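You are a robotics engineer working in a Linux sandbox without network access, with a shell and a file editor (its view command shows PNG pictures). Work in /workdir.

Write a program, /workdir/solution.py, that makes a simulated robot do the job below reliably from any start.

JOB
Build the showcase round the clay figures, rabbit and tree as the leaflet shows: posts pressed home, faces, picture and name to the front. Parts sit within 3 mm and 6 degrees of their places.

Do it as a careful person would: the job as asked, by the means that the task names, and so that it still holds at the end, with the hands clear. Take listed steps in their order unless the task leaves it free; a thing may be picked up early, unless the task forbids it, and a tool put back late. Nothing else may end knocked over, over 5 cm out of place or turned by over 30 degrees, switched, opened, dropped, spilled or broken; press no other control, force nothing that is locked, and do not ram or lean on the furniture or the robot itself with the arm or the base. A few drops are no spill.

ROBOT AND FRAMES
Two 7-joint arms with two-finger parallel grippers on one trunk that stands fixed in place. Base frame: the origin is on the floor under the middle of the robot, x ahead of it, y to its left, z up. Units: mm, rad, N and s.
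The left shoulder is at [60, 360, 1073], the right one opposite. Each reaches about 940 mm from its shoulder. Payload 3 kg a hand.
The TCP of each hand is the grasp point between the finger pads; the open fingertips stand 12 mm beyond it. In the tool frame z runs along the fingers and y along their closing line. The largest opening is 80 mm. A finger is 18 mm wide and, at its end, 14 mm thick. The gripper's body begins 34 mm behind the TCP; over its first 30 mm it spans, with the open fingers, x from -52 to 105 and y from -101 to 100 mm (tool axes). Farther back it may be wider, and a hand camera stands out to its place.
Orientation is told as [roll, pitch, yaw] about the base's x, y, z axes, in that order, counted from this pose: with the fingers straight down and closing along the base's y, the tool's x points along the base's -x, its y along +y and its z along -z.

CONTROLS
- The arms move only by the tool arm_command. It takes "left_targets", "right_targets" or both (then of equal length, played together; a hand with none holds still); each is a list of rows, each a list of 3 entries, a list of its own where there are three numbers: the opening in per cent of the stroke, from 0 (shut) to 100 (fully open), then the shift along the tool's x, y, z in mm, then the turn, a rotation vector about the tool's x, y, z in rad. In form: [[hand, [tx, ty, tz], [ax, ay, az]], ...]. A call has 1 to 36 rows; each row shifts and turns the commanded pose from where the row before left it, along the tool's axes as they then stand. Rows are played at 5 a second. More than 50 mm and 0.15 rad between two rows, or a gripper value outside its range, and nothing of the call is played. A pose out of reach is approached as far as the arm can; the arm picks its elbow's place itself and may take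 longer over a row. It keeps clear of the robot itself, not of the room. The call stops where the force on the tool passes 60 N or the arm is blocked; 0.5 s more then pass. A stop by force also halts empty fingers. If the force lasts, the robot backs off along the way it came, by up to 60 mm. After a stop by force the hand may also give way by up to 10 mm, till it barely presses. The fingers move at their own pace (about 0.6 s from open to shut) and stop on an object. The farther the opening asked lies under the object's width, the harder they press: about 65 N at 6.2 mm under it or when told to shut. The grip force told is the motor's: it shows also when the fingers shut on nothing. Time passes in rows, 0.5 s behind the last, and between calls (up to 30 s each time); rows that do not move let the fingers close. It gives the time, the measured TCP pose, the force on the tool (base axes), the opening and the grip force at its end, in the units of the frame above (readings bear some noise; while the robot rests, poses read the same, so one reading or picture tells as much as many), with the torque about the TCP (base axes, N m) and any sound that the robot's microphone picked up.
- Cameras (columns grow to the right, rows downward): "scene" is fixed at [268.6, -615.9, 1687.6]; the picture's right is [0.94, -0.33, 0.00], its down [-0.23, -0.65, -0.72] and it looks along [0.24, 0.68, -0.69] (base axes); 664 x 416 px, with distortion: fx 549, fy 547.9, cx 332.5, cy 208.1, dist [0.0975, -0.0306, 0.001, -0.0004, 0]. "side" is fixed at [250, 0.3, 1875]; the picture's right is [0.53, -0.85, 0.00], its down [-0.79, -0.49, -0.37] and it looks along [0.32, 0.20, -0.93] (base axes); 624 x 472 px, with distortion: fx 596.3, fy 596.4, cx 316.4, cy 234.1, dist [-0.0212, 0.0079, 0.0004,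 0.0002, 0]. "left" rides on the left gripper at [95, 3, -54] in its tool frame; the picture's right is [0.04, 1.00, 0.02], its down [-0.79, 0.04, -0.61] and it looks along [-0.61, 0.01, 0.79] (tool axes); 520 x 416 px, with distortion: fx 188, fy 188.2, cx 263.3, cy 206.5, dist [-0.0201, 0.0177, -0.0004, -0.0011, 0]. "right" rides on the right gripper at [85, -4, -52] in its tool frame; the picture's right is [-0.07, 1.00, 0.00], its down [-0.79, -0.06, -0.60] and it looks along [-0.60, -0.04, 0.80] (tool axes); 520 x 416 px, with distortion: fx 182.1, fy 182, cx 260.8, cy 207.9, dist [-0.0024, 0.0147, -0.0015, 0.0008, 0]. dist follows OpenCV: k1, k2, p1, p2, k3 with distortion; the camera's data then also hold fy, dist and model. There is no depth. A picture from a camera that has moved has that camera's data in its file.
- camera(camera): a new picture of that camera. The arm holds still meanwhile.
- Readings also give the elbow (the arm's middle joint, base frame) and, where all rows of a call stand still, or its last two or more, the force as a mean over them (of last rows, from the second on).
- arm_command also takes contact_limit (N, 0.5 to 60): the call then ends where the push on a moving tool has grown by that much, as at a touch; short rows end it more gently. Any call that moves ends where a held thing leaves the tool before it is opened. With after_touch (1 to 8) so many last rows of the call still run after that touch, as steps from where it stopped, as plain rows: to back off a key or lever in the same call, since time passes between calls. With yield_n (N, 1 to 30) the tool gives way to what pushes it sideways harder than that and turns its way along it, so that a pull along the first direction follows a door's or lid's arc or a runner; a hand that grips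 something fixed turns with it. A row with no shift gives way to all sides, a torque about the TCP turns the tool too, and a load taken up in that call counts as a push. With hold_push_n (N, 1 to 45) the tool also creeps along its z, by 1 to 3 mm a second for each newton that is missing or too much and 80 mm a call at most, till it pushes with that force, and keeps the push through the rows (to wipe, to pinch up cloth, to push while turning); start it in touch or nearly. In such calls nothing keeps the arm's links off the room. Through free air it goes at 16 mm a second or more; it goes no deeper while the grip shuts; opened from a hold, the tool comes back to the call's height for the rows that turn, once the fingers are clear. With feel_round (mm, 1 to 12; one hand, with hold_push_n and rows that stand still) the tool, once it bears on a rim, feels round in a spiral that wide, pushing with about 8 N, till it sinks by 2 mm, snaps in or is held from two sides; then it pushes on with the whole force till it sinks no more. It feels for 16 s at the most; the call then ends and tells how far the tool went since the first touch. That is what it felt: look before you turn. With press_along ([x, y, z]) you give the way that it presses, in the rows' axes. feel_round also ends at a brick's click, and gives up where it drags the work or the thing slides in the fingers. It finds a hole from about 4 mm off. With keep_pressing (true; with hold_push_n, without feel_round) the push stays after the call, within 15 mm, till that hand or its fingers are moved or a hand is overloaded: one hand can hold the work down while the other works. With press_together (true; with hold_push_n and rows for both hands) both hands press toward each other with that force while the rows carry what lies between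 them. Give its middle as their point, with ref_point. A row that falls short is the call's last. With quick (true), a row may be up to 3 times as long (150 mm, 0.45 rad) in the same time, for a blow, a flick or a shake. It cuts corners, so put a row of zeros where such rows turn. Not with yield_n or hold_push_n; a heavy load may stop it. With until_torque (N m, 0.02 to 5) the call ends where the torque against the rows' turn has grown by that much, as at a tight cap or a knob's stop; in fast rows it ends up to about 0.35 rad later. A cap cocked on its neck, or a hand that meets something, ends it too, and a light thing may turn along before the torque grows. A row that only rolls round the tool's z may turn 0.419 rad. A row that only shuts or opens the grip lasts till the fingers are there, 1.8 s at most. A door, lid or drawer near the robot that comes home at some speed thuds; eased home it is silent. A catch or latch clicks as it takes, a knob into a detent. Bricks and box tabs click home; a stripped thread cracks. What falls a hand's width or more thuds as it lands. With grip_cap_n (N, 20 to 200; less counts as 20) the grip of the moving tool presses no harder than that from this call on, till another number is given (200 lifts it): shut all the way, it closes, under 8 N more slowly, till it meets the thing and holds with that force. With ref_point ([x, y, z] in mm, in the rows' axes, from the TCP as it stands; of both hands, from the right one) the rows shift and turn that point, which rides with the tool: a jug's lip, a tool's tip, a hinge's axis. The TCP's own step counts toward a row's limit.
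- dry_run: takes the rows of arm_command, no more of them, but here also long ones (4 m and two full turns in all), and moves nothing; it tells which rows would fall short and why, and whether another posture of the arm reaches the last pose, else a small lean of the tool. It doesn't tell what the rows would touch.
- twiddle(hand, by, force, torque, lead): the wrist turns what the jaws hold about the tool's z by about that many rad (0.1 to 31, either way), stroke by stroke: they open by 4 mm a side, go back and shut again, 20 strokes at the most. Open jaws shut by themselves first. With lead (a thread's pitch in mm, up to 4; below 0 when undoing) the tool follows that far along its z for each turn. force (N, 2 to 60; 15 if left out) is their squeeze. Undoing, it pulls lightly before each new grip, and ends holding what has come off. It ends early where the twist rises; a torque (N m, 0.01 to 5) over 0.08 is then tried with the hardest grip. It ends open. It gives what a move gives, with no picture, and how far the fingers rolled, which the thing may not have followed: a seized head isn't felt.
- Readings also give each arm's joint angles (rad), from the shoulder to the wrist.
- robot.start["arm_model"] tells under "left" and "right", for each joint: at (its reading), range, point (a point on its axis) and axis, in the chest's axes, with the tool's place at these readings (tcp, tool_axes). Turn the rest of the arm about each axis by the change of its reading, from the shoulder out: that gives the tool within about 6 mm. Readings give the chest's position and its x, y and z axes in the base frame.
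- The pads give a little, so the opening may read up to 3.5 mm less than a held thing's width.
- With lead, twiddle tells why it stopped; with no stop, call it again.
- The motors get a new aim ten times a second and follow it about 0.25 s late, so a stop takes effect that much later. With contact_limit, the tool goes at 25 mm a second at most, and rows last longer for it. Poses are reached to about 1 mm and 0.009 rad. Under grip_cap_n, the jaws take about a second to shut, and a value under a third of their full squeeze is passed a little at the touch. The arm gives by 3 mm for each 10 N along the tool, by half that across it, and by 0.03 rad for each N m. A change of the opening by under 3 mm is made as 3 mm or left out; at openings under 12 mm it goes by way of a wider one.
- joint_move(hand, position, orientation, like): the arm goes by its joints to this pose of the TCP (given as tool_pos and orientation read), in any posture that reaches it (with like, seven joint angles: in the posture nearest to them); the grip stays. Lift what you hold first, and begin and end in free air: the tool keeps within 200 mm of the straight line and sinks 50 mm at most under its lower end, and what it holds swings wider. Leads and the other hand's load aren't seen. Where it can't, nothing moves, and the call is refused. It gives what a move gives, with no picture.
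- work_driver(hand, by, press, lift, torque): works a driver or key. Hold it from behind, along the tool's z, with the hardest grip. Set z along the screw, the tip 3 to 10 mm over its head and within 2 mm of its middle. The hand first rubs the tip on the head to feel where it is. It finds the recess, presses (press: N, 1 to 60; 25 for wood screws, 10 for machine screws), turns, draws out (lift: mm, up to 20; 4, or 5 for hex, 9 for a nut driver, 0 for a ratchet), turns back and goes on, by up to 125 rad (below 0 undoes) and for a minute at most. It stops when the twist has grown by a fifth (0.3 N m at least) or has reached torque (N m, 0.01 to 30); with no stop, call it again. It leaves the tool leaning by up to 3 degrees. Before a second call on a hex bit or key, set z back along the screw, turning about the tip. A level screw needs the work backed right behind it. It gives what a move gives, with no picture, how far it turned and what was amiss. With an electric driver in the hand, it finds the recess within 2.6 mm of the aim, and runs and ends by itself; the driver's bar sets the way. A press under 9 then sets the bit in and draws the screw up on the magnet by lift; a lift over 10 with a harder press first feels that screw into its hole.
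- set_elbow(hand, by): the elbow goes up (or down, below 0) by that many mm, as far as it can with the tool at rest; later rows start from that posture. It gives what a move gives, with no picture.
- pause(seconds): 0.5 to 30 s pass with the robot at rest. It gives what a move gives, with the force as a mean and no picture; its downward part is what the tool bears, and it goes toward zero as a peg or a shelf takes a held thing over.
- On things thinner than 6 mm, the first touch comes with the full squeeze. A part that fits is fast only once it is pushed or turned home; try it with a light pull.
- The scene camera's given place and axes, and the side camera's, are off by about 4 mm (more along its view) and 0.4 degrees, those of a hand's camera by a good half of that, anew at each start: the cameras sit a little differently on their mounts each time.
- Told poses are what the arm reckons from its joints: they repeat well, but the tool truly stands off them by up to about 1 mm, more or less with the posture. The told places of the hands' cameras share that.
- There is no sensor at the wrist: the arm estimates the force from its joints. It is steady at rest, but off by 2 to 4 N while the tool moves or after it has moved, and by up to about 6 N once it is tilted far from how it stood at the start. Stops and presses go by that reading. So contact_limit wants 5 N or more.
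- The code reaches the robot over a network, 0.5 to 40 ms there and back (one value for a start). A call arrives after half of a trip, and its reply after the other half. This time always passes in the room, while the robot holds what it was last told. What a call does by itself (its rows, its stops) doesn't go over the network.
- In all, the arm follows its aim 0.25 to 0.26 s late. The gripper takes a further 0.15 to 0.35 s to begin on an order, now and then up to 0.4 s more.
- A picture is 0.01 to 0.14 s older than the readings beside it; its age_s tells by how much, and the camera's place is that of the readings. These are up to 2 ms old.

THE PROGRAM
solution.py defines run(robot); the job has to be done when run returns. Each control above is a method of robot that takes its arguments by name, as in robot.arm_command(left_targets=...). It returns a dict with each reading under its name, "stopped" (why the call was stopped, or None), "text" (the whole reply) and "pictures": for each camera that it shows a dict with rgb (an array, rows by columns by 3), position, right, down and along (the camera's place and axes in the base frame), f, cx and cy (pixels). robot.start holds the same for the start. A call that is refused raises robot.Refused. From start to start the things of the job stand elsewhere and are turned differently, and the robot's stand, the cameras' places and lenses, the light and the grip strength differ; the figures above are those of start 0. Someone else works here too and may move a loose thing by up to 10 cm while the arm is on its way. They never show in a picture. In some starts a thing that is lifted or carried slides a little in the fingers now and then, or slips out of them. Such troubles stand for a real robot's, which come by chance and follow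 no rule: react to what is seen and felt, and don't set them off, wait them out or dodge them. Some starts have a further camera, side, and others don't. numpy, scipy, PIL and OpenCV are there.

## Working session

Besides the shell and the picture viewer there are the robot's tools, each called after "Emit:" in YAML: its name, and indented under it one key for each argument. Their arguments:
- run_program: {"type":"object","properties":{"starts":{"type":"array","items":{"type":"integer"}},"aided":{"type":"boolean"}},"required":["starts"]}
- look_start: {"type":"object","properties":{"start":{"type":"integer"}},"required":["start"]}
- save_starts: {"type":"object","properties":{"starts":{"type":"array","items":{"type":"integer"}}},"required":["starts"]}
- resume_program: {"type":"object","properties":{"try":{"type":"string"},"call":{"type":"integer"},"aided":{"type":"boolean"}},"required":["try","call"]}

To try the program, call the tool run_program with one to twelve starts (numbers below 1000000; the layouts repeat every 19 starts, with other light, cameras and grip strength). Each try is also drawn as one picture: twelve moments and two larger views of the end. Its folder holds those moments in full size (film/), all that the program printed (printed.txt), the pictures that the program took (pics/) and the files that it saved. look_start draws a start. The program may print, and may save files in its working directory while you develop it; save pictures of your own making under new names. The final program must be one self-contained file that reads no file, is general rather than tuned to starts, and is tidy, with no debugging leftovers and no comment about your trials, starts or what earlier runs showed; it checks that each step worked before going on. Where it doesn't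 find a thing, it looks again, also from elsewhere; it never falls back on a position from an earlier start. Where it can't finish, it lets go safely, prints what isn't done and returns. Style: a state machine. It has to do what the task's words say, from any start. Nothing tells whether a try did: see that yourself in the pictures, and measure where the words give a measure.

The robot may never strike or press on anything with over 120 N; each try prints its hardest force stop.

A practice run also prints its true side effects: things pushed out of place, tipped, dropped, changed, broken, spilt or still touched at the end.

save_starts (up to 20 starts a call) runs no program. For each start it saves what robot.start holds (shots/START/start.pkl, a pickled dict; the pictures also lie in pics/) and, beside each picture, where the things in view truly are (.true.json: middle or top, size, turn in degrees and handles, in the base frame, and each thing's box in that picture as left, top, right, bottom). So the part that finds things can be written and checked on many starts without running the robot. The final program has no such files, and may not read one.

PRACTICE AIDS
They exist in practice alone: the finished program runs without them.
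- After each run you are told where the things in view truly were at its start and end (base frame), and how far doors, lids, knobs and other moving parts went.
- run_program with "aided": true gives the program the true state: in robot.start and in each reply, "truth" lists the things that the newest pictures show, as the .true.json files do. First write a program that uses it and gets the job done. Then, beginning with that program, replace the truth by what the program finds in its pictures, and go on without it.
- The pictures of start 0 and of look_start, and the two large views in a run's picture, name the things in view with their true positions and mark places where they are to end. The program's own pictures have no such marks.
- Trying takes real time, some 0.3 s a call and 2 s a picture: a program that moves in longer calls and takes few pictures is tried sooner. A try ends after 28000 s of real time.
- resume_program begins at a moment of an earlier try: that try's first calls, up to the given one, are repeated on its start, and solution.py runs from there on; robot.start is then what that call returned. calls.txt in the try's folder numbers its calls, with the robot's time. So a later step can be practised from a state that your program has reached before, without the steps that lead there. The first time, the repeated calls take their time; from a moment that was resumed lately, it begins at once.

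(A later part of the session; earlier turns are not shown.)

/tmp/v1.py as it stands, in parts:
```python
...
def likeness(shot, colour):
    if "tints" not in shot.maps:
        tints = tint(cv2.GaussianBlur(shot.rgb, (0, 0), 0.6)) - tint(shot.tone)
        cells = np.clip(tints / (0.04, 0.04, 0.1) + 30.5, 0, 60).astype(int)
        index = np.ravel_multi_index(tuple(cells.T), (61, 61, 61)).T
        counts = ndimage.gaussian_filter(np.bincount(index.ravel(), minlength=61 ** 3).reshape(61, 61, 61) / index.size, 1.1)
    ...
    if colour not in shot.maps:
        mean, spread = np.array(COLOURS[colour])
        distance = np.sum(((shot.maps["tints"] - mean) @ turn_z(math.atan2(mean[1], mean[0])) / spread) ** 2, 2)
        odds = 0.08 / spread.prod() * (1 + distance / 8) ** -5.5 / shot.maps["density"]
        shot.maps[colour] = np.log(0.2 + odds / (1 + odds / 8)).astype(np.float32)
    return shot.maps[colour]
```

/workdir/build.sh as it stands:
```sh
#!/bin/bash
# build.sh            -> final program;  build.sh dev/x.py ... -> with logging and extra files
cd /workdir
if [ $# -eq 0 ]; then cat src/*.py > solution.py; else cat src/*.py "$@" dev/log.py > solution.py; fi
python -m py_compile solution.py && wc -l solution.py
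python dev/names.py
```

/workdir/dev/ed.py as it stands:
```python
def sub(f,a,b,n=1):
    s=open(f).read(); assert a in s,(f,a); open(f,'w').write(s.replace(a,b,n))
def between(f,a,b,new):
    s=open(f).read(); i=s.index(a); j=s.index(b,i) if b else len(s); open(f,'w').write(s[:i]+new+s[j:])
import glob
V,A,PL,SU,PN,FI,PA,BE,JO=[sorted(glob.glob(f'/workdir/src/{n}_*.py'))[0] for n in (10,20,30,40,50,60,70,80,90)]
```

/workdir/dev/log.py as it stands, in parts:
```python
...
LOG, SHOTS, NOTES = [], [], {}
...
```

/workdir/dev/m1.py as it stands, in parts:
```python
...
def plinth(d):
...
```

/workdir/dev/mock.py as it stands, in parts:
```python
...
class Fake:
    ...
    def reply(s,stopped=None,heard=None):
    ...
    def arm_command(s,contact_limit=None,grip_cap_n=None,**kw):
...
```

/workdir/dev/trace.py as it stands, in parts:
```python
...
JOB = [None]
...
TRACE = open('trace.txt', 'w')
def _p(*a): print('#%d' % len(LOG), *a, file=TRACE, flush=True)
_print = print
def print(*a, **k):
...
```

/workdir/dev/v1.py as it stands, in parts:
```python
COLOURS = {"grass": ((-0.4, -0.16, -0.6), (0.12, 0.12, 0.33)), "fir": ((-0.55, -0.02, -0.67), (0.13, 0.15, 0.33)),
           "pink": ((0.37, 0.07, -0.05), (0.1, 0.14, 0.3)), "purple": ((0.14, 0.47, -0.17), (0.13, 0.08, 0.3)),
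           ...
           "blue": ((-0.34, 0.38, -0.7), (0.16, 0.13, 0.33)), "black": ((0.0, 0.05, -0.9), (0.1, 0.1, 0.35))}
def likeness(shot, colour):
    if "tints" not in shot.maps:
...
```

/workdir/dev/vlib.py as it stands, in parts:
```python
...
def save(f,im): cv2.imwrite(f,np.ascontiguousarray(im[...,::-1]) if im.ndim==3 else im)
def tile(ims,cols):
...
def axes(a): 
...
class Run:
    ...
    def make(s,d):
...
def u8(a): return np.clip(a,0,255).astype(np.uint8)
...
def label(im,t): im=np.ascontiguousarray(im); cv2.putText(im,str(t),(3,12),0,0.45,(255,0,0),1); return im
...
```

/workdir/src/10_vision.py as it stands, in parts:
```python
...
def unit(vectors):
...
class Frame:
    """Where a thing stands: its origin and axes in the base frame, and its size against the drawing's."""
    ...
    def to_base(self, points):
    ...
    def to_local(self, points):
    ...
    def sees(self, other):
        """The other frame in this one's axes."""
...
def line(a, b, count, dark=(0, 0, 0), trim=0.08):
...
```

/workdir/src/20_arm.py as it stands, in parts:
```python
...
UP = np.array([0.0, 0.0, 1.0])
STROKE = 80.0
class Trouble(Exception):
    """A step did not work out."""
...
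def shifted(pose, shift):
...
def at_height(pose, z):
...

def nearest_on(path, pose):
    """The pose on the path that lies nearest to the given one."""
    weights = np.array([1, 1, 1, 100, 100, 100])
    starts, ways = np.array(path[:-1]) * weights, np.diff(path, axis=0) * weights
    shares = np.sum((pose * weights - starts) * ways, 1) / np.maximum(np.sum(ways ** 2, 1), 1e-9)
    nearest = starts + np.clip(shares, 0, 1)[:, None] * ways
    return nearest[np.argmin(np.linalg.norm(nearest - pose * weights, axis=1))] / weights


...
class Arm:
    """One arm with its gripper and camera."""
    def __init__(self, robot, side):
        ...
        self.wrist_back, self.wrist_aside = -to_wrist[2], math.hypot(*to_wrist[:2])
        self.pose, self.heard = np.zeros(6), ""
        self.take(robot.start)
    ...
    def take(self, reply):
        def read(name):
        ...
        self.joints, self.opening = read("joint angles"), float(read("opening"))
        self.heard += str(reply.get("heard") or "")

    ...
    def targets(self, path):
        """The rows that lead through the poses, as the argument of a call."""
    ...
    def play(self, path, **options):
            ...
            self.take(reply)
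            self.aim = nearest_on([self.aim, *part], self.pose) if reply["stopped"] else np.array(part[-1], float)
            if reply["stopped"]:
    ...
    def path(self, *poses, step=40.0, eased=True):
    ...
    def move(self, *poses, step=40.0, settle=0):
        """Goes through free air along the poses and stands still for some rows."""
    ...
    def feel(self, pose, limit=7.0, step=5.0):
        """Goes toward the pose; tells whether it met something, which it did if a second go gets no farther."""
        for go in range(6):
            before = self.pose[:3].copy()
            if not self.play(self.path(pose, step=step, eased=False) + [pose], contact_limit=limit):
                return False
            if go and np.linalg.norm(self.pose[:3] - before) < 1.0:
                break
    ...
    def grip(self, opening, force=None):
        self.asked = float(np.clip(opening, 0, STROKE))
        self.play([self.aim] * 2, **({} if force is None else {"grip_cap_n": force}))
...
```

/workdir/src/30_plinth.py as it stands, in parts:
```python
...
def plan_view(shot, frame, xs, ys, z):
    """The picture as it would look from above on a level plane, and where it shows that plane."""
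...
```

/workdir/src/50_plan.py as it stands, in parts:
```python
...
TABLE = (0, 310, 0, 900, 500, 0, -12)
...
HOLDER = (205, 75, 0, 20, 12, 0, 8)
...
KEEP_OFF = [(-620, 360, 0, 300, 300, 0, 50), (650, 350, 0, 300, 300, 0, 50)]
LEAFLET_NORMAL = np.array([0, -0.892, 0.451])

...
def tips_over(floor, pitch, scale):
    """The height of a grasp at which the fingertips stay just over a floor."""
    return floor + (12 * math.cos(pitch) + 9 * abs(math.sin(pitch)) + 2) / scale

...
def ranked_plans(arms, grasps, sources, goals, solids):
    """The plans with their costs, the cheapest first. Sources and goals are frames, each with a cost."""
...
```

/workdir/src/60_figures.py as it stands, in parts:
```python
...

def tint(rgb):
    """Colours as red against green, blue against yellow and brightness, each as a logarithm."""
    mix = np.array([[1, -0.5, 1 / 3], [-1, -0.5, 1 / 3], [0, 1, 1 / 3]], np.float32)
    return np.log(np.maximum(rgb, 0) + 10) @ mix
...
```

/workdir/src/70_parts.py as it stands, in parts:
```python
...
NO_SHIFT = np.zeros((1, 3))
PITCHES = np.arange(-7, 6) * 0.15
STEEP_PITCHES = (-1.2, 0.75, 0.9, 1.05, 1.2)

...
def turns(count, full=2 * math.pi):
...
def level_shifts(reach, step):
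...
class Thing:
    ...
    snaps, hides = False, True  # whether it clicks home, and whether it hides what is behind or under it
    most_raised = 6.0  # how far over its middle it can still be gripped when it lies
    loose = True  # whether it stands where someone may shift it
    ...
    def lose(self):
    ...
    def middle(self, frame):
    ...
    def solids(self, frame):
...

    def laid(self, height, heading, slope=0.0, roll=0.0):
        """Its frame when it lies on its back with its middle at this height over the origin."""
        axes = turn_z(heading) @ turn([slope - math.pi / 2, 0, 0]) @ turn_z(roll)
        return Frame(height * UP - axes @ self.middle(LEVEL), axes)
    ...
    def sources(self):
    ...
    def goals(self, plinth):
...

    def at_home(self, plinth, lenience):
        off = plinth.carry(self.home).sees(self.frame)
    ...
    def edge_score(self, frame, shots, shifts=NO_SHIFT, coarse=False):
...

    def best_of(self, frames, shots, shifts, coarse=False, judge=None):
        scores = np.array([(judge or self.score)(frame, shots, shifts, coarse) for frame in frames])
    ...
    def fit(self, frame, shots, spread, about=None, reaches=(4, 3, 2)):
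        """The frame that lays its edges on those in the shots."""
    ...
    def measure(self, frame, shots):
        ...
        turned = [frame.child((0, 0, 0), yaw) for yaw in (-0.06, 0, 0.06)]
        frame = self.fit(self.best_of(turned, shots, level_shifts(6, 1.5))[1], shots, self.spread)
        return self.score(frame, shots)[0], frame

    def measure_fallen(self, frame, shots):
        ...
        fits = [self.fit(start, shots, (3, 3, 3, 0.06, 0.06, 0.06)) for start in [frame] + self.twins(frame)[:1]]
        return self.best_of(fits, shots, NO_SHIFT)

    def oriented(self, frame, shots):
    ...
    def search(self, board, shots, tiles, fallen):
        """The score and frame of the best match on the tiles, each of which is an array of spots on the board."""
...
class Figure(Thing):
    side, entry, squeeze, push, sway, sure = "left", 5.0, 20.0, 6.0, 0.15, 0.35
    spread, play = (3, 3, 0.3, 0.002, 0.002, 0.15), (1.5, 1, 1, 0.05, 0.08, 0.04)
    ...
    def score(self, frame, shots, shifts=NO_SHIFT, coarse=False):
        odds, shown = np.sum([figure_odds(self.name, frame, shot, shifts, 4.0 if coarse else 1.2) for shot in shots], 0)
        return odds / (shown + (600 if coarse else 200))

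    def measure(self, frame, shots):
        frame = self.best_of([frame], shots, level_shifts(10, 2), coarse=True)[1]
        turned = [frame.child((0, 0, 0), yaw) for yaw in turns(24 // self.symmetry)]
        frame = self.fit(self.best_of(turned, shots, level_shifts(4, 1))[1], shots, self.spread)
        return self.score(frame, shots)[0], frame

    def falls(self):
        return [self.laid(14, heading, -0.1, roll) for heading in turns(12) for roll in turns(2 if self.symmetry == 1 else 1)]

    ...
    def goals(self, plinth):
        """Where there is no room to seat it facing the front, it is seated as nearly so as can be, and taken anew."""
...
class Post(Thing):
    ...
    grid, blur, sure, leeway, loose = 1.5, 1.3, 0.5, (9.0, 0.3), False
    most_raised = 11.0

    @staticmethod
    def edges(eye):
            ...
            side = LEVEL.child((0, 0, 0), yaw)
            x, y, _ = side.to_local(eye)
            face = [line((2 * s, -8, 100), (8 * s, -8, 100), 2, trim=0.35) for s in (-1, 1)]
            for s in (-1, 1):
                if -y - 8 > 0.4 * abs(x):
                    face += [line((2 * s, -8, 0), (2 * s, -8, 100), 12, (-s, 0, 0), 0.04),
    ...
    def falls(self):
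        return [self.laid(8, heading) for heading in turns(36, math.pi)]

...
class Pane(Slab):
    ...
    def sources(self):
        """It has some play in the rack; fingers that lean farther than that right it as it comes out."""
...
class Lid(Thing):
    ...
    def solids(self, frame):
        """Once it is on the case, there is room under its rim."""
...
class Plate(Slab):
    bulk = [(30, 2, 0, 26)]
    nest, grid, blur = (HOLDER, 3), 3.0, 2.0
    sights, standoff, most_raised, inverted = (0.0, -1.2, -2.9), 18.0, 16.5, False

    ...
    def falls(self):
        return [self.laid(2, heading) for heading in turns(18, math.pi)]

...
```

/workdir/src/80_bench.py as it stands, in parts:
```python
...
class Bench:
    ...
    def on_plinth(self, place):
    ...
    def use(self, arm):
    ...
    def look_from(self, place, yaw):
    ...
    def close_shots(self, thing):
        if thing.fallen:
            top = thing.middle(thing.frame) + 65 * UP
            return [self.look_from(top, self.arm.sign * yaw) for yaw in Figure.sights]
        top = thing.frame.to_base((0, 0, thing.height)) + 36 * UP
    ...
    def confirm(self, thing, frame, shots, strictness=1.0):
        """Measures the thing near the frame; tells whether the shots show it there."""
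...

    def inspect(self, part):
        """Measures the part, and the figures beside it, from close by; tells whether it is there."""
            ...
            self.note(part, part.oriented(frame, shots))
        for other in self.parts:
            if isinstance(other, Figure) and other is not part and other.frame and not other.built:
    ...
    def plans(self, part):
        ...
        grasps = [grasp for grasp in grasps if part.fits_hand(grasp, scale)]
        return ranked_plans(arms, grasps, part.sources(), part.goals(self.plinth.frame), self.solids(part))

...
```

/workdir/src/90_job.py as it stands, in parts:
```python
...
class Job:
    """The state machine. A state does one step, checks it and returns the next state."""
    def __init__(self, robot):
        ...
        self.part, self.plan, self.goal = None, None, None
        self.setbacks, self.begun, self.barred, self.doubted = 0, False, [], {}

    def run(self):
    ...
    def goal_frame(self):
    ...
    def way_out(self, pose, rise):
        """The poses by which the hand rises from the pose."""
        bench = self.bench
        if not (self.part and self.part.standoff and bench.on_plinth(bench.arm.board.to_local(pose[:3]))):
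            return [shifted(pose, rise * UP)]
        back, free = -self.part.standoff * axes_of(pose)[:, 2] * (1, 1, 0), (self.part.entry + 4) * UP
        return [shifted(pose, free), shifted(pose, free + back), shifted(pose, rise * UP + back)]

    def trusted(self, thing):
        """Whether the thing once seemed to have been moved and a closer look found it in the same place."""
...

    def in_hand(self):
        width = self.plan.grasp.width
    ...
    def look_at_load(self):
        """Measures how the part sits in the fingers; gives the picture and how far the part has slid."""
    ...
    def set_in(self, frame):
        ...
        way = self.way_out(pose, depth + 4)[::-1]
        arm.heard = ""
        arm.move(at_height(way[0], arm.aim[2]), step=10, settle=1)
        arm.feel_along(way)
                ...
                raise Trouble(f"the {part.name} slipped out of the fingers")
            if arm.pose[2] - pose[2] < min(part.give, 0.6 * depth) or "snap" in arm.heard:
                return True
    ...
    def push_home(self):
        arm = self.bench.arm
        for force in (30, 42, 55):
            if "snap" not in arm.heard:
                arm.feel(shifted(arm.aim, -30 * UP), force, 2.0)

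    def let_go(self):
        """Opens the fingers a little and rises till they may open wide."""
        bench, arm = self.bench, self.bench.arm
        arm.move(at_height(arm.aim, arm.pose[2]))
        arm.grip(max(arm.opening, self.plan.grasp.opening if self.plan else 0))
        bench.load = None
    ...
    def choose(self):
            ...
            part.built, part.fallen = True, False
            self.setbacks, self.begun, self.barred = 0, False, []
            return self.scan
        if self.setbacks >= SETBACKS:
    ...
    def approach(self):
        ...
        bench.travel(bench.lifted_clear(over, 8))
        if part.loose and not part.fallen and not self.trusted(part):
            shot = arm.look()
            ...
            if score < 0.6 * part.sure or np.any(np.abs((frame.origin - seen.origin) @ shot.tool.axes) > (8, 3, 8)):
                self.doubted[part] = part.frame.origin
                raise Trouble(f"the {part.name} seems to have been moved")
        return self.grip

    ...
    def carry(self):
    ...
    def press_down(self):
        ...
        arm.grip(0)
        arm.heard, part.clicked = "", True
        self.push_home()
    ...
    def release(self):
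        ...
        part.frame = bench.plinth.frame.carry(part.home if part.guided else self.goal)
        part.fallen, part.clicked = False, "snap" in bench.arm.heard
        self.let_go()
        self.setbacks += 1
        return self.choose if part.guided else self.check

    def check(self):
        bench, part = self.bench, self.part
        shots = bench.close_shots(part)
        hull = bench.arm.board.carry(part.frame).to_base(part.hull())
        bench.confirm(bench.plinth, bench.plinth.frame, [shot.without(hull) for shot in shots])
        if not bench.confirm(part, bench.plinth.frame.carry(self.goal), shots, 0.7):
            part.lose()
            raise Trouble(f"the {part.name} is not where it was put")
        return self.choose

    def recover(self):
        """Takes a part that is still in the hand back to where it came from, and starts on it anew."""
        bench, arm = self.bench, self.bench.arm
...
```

```bash
cd /workdir && python - <<'EOF'
exec(open('/workdir/dev/vlib.py').read())
ims=[]
for run in ['015_start%d'%i for i in (0,1,2,5,9,10,13,14,15,16)if i!=15]+['014_start15','017_start322']+['019_start%d'%i for i in (326,327,329,330,331,334,335,340)]:
    Rn=Run(run); B=Frame(*Rn.info[-1]['board']); S=[Rn.make(d) for d in Rn.info[:12]]
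    acc=None
    for s in [S[i] for i in (0,1,6,7,5,11,4,10)]:
        v,ok=plan_view(s,B,np.arange(-380,380,2.5),np.arange(260,-300,-2.5),-12)
        if acc is None: acc,have=v*ok[...,None],ok
        else: acc[~have&ok]=v[~have&ok]; have=have|ok
    im=u8(acc); im[int((260+190)/2.5),::3]=(255,0,0); ims.append(label(im,int(run.split('start')[1])%19))
save('v/a.png',tile(ims,5))
EOF
```

```text
(no output)
```

View /workdir/v/a.png

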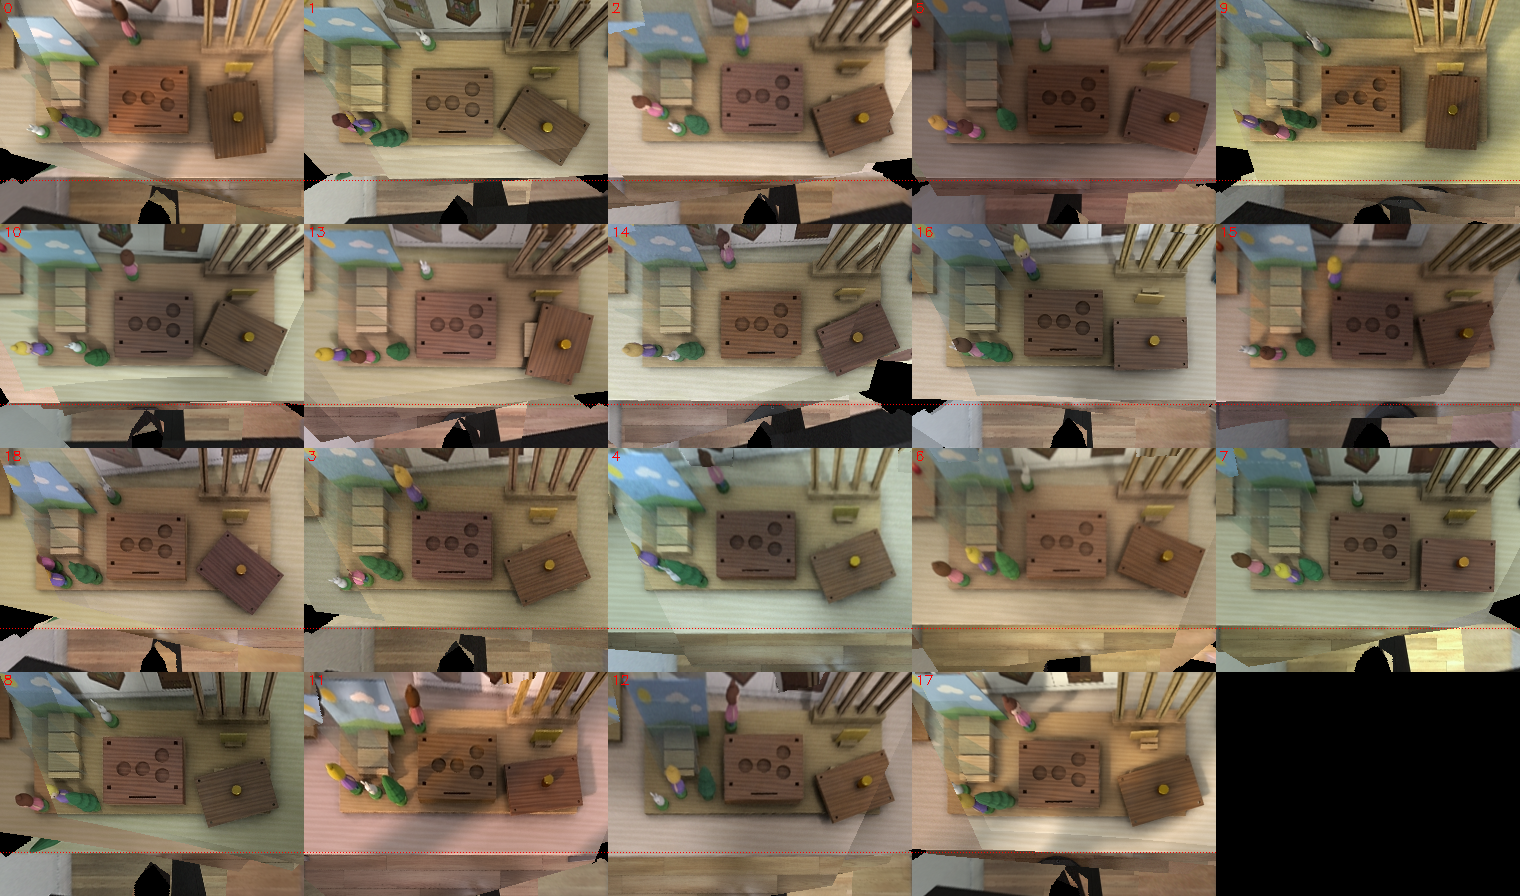

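```bash
cd /workdir
cat > dev/t27.py <<'EOF'
import glob,re,sys,numpy as np
S={}
for f in sum([glob.glob(f'/workdir/runs/{r}_*/trace.txt') for r in sys.argv[1:]],[]):
    st=part=None; n=f.split('start')[1].split('/')[0]
    for l in open(f):
        m=re.match(r'#(\d+) ([A-Z_]+) ?(.*?)( t=.*)?$',l.rstrip())
        if m:
            st=m[2]
            if st=='INSPECT': part=m[3].strip()
        m=re.match(r'#(\d+) +(measure|held) ([a-z ]+?) (\d )?s(-?[\d.]+)',l)
        if m and st in('ALIGN','CHECK','INSPECT','APPROACH') and (m[3] in(part,'plinth')): S.setdefault((part,st[:3]+('-h' if m[2]=='held' else '-p' if m[3]=='plinth' else '')),[]).append((float(m[5]),n+':'+m[1]))
for p in dict.fromkeys(k[0] for k in S):
    print(p[:6],' | '.join('%s %.2f(%s) %.2f'%(k[1],*min(v),np.median([x[0] for x in v])) for k,v in S.items() if k[0]==p))
EOF
python dev/t27.py 017 019
```

```text
Traceback (most recent call last):
  File "/workdir/dev/t27.py", line 13, in <module>
    print(p[:6],' | '.join('%s %.2f(%s) %.2f'%(k[1],*min(v),np.median([x[0] for x in v])) for k,v in S.items() if k[0]==p))
          ~^^^^
TypeError: 'NoneType' object is not subscriptable
```

```bash
cd /workdir && sed -i "s/if st=='INSPECT': part=m\[3\].strip()/if m[3].strip(): part=m[3].strip()/" dev/t27.py && python dev/t27.py 017 019
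```

```text
rabbit APP 0.32(340:43) 0.84 | ALI-h 0.42(326:54) 0.53 | ALI-p 0.60(312:53) 0.69 | CHE-p 0.75(312:68) 0.79 | CHE 0.78(340:69) 1.09 | INS 0.49(340:40) 0.98
tree APP 0.09(334:58) 1.10 | ALI-h 0.53(311:87) 0.56 | ALI-p 0.68(312:87) 0.71 | CHE-p 0.74(312:98) 0.77 | CHE 0.09(334:123) 1.39 | INS 0.26(329:87) 1.16
pink f APP 0.51(322:111) 1.18 | ALI-h 0.56(327:122) 0.61 | ALI-p 0.60(307:121) 0.69 | CHE-p 0.79(312:136) 0.81 | CHE 0.77(322:135) 1.29 | INS 0.79(327:110) 1.09
purple APP 0.59(322:149) 1.17 | ALI-h 0.57(307:159) 0.60 | ALI-p 0.70(311:159) 0.72 | CHE-p 0.81(322:173) 0.83 | CHE 0.35(322:173) 1.00 | INS 1.18(327:149) 1.20
post ALI-h 0.51(322:257) 0.62 | ALI-p 0.03(335:433) 0.69 | CHE-p 0.04(335:448) 0.71 | CHE 0.47(335:448) 0.63 | INS 0.34(335:503) 0.61
backdr ALI-h 0.00(306:320) 0.00 | ALI-p 0.60(311:320) 0.68 | INS 0.66(326:373) 0.67
narrow ALI-h 0.00(306:348) 0.00 | ALI-p 0.55(311:369) 0.61 | INS 0.34(330:456) 0.41
wide p ALI-h 0.00(306:404) 0.00 | ALI-p 0.48(311:447) 0.55 | INS 0.36(326:459) 0.41
lid APP 0.58(326:490) 0.61 | ALI-h 0.56(327:440) 0.59 | ALI-p 0.32(306:432) 0.53 | CHE-p 0.49(340:448) 0.53 | CHE 0.64(322:450) 0.68 | INS 0.65(340:425) 0.66
name p APP 0.49(322:462) 0.65 | ALI-h 0.49(322:501) 0.62 | ALI-p 0.05(322:471) 0.56 | CHE-p 0.25(340:511) 0.29 | CHE 0.40(322:540) 0.52 | INS 0.49(330:616) 0.63
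```

```bash
cd /workdir && cp -r src old/src_019 && python - <<'EOF'
exec(open('dev/ed.py').read())
# colours
v=open('dev/v1.py').read()
between(FI,'COLOURS = {','\n\ndef tint',v[:v.index('def likeness')])
sub(FI,'''odds = 0.08 / spread.prod() * (1 + distance / 8) ** -5.5 / shot.maps["density"]
        shot.maps[colour] = np.log(0.2 +''','''odds = max(0.1 / spread.prod(), 35) * (1 + distance / 8) ** -5.5 / shot.maps["density"]
        shot.maps[colour] = np.log(0.3 +''')
# arm
sub(A,'''def nearest_on(path, pose):
    """The pose on the path that lies nearest to the given one."""
    weights = np.array([1, 1, 1, 100, 100, 100])
    starts, ways = np.array(path[:-1]) * weights, np.diff(path, axis=0) * weights
    shares = np.sum((pose * weights - starts) * ways, 1) / np.maximum(np.sum(ways ** 2, 1), 1e-9)
    nearest = starts + np.clip(shares, 0, 1)[:, None] * ways
    return nearest[np.argmin(np.linalg.norm(nearest - pose * weights, axis=1))] / weights
''','''def aim_after_stop(path, pose):
    """The arm's aim once it has stopped at the pose: on the path, unless it has given way to the side."""
    play = np.array([0.8, 0.8, 0.8, 0.007, 0.007, 0.007])
    starts, ways = (np.array(path[:-1]) - pose) / play, np.diff(path, axis=0) / play
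    shares = -np.sum(starts * ways, 1) / np.maximum(np.sum(ways ** 2, 1), 1e-9)
    nearest = min(starts + np.clip(shares, 0, 1)[:, None] * ways, key=np.linalg.norm)
    return pose + play * np.clip(nearest, -1, 1)
''')
sub(A,'nearest_on([self.aim','aim_after_stop([self.aim')
sub(A,'''        for go in range(6):
            before = self.pose[:3].copy()
''','''        way = unit(pose[:3] - self.aim[:3])
        for go in range(6):
            before = self.pose[:3].copy()
''')
sub(A,'if go and np.linalg.norm(self.pose[:3] - before) < 1.0:','if self.snapped or (go and (self.pose[:3] - before) @ way < 1.0):')
sub(A,'self.pose, self.heard = np.zeros(6), ""','self.pose, self.snapped = np.zeros(6), False')
sub(A,'self.heard += str(reply.get("heard") or "")','self.snapped |= "snap" in str(reply.get("heard"))')
sub(A,'self.asked = float(np.clip(opening, 0, STROKE))','self.asked, self.snapped = float(np.clip(opening, 0, STROKE)), False')
sub(PN,'12 * math.cos(pitch) + 9','12 * abs(math.cos(pitch)) + 9')
sub(PN,'LEAFLET_NORMAL = ','OPEN_SPOTS = [(x, -135, TABLE[6]) for x in (0, -70, 70)]\nLEAFLET_NORMAL = ')
# parts
sub(PA,'STEEP_PITCHES = (-1.2, 0.75, 0.9, 1.05, 1.2)','STEEP_PITCHES = (-2.1, -1.85, -1.57, -1.2, 0.75, 0.9, 1.05, 1.2, 1.57, 1.85)')
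sub(PA,'''    most_raised = 6.0  # how far''','''    recline = 0.0, 0.0  # its middle's height and its slope when it lies
    most_raised = 6.0  # how far''')
sub(PA,'''    def laid(self, height, heading, slope=0.0, roll=0.0):
        """Its frame when it lies on its back with its middle at this height over the origin."""
''','''    def laid(self, heading, roll=0.0):
        """Its frame when it lies with its middle over the origin; at roll 0 it is on its back."""
        height, slope = self.recline
''')
sub(PA,'''    def at_home(self, plinth, lenience):''','''    def stopovers(self):
        """Where it lies hemmed in, it is first laid down in the open."""
        roll = math.atan2(*-self.frame.axes[2, :2])
        return [(25 + abs(spot[0]) / 50, self.laid(heading + math.pi / 2, roll).shifted(spot))
                for spot in OPEN_SPOTS for heading in turns(2) if self.lying]

    def at_home(self, plinth, lenience):''')
sub(PA,'''    def best_of(self, frames''','''    def judged(self, frame, shots):
        """How surely the shots show it at the frame, and that frame."""
        return self.edge_score(frame, shots)[0], frame

    def best_of(self, frames''')
sub(PA,'''        frame = self.fit(self.best_of(turned, shots, level_shifts(6, 1.5))[1], shots, self.spread)
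        return self.score(frame, shots)[0], frame
''','''        return self.judged(self.fit(self.best_of(turned, shots, level_shifts(6, 1.5))[1], shots, self.spread), shots)
''')
sub(PA,'''        return self.best_of(fits, shots, NO_SHIFT)
''','''        return self.judged(self.best_of(fits, shots, NO_SHIFT)[1], shots)
''')
sub(PA,'''        frame = self.fit(self.best_of(turned, shots, level_shifts(4, 1))[1], shots, self.spread)
        return self.score(frame, shots)[0], frame
''','''        return self.judged(self.fit(self.best_of(turned, shots, level_shifts(4, 1))[1], shots, self.spread), shots)
''')
sub(PA,'''        return odds / (shown + (600 if coarse else 200))
''','''        return odds / (shown + (600 if coarse else 200))

    def judged(self, frame, shots):
        """Both its outline and its colours have to fit."""
        return min(self.edge_score(frame, shots)[0], 0.7 * self.score(frame, shots)[0]), frame
''')
sub(PA,'''side, entry, squeeze, push, sway, sure = "left", 5.0, 20.0, 6.0, 0.15, 0.35''','''side, entry, squeeze, push, sway, recline = "left", 5.0, 20.0, 6.0, 0.15, (14.0, -0.1)''')
sub(PA,'self.laid(14, heading, -0.1, roll)','self.laid(heading, roll)')
sub(PA,'    most_raised = 11.0\n','    most_raised, recline = 11.0, (8.0, 0.0)\n')
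sub(PA,'self.laid(8, heading)','self.laid(heading)')
sub(PA,'self.laid(2, heading)','self.laid(heading)')
sub(PA,'    nest, grid, blur = (HOLDER, 3), 3.0, 2.0\n','    nest, grid, blur, leeway, recline = (HOLDER, 3), 3.0, 2.0, (7.5, 0.15), (2.0, 0.0)\n')
sub(PA,'''            x, y, _ = side.to_local(eye)
            face = [line((2 * s, -8, 100), (8 * s, -8, 100), 2, trim=0.35) for s in (-1, 1)]
            for s in (-1, 1):
''','''            x, y, z = side.to_local(eye)
            face = [np.zeros((0, 9))]
            for s in (-1, 1):
                if y < -8 or z > 100:
                    face.append(line((2 * s, -8, 100), (8 * s, -8, 100), 2, trim=0.35))
''')
# bench
sub(BE,'''            top = thing.middle(thing.frame) + 65 * UP
''','''            top = np.r_[thing.middle(thing.frame)[:2], 115]
''')
between(BE,'    def inspect(self, part):','        for other in self.parts:','''    def locate(self, thing, shots, reach):
        """Measures the thing where it was last seen, or else near there; tells whether it was found."""
        if self.confirm(thing, thing.frame, shots):
            return True
        score, frame = self.search(thing, shots, thing.middle(thing.frame), reach, [])
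        return score > thing.sure and self.confirm(thing, self.arm.board.sees(frame), shots)

    def inspect(self, part):
        """Measures the part, and the figures beside it, from close by; tells whether it is there."""
        self.use(min(self.arms.values(), key=lambda arm: arm.sign * part.frame.origin[0] - 120 * (arm is self.arm)))
        shots = self.close_shots(part)
        if not self.locate(part, shots, 0):
            return False
''')
sub(BE,'''        return ranked_plans(arms, grasps, part.sources(), part.goals(self.plinth.frame), self.solids(part))''','''        goals = part.goals(self.plinth.frame) + part.stopovers()
        return ranked_plans(arms, grasps, part.sources(), goals, self.solids(part))''')
# job
sub(JO,'        arm.heard = ""\n','')
sub(JO,'or "snap" in arm.heard:','or arm.snapped:')
sub(JO,'''        for force in (30, 42, 55):
            if "snap" not in arm.heard:
                arm.feel(shifted(arm.aim, -30 * UP), force, 2.0)
''','''        deep = shifted(arm.aim, -30 * UP)
        for force in (30, 42, 55):
            if not arm.snapped:
                arm.feel(deep, force, 2.0)
''')
sub(JO,'        arm.move(at_height(arm.aim, arm.pose[2]))\n','        arm.play([at_height(arm.aim, arm.pose[2])])\n')
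sub(JO,'arm.heard, part.clicked = "", True','part.clicked = True')
sub(JO,'part.fallen, part.clicked = False, "snap" in bench.arm.heard','part.fallen, part.clicked = part.lying, bench.arm.snapped')
sub(JO,'''        bench = self.bench
        shot = self.look_at_load()[0]
        if bench.on_plinth(self.goal_frame().origin):
            bench.confirm(bench.plinth, bench.plinth.frame, [shot])
''','''        bench, plinth = self.bench, self.bench.plinth
        shot = self.look_at_load()[0]
        if bench.on_plinth(self.goal_frame().origin) and not bench.confirm(plinth, plinth.frame, [shot], 0.8):
            self.doubt(plinth)
''')
between(JO,'    def trusted(self, thing):','    def in_hand','''    def doubt(self, thing):
        """Asks for a closer look at a thing that seems to have been moved, unless one has just found it in its place."""
        if np.linalg.norm(thing.frame.origin - self.doubted.get(thing, math.inf)) > 4:
            self.doubted[thing] = thing.frame.origin
            raise Trouble(f"the {thing.name} seems to have been moved")

''')
sub(JO,' and not self.trusted(part):',':')
sub(JO,'''                self.doubted[part] = part.frame.origin
                raise Trouble(f"the {part.name} seems to have been moved")
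''','''                self.doubt(part)
''')
sub(JO,'self.setbacks, self.begun, self.barred = 0, False, []\n','self.setbacks, self.begun, self.barred, self.doubted = 0, False, [], {}\n')
sub(JO,'''        self.let_go()
        return self.scan
''','''        self.let_go()
        return self.review

    def review(self):
        """Makes sure of the plinth and, while the case is open, of the figures on it."""
        bench = self.bench
        shots = [bench.look_from(bench.plinth.frame.to_base((aside, -20, 200)), 0.0) for aside in (-40, 40)]
        if not bench.locate(bench.plinth, shots, 100):
            self.doubted.pop(bench.plinth, None)
        elif not any(part.built for part in bench.parts if isinstance(part, Pane)):
            for part in (part for part in bench.parts if part.built and isinstance(part, Figure)):
                if not bench.confirm(part, bench.plinth.frame.carry(part.home), shots, 0.7):
                    part.lose()
                part.built = not part.fallen and part.at_home(bench.plinth.frame, 0.04)
        return self.scan
''')
EOF
cat > dev/drop.py <<'EOF'


# forced drops for testing the recovery: the fingers open on the way, then shut on nothing
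import zlib
DROP = dict(rng=None, todo=None, at=None)
_carry, _traced_play, _finish = Job.carry, Arm.play, Job.finish
def _dropping_carry(self):
    if DROP['rng'] is None:
        r = DROP['rng'] = np.random.default_rng(zlib.crc32(self.robot.start['pictures']['scene']['rgb'].tobytes()))
        DROP['todo'] = PICK(r)
    DROP['at'] = None
    if self.part.name in DROP['todo'] and not self.part.toppled:
        DROP['todo'].remove(self.part.name); DROP['at'] = DROP['rng'].uniform(0, 0.7)
    return _carry(self)
def _dropping_play(self, path, **options):
    if DROP['at'] is None: return _traced_play(self, path, **options)
    k = int(DROP['at'] * min(len(path), 22)); DROP['at'] = None; path = (path + [path[-1]] * 3)[:k + 3]
    T = self.targets(path)
    for row in T[self.side + '_targets'][k:]: row[0] = min(100, (self.opening + 24) / .8)
    self.take(self.robot.arm_command(**T)); self.aim = np.array(path[-1]); self.pose[3] = self.aim[3]
    _p('   DROP', JOB[0].part.name, self.board.to_local(self.pose[:3]), self.reply.get('heard'))
    _traced_play(self, [self.aim] * 2)
    return 'dropped ' + JOB[0].part.name
def _skipping_finish(self):
    if self.part and not self.part.built:
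        print('SKIP', self.part.name); self.part.built = True; self.part.skipped = True; self.setbacks, self.begun, self.barred = 0, False, []
        self.bench.parts = [p for p in self.bench.parts]
        if isinstance(self.part, Figure): self.part.lose = lambda: None; self.part.fallen = False; self.part.at_home = lambda *a: True
        if isinstance(self.part, Post):
            for p in self.bench.parts:
                if isinstance(p, (Pane, Lid)): p.built = True
        return self.scan
    return _finish(self)
Job.carry, Arm.play, Job.finish = _dropping_carry, _dropping_play, _skipping_finish
def PICK(r): return [r.choice(['rabbit', 'tree']), r.choice(['pink figure', 'purple figure']), 'post', 'lid', 'name plate']
def print(*a, **k):
    if 'file' in k or not str(a[0]).startswith('Setback'): _print(*a, **k)
    if 'file' not in k: _print('#%d' % len(LOG), '!!', *a, file=TRACE, flush=True)
EOF
./build.sh dev/trace.py dev/drop.py; export OMP_NUM_THREADS=1; (python dev/mock.py 6 & python dev/mock.py 9; wait)
```

```text
2048 solution.py
9 cpu24 calls 344 pics 134 [rabbit l x0 z25 y158 p-0.45 l0.00 r4.4 s193] The showcase is built.;  
6 cpu25 calls 344 pics 134 [rabbit r x-3 z23 y105 p-0.90 l0.00 r4.0 s13] The showcase is built.;  
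```

```bash
cd /workdir && python - <<'EOF'
exec(open('dev/ed.py').read())
sub('dev/drop.py',"def PICK(r): return [","def PICK(r):\n    o = JOB[0].bench.arm.board.origin\n    return ['name plate'] if o[0] > 695 and o[1] < 0 else [")
EOF
./build.sh dev/trace.py dev/drop.py
```

```text
2050 solution.py
```

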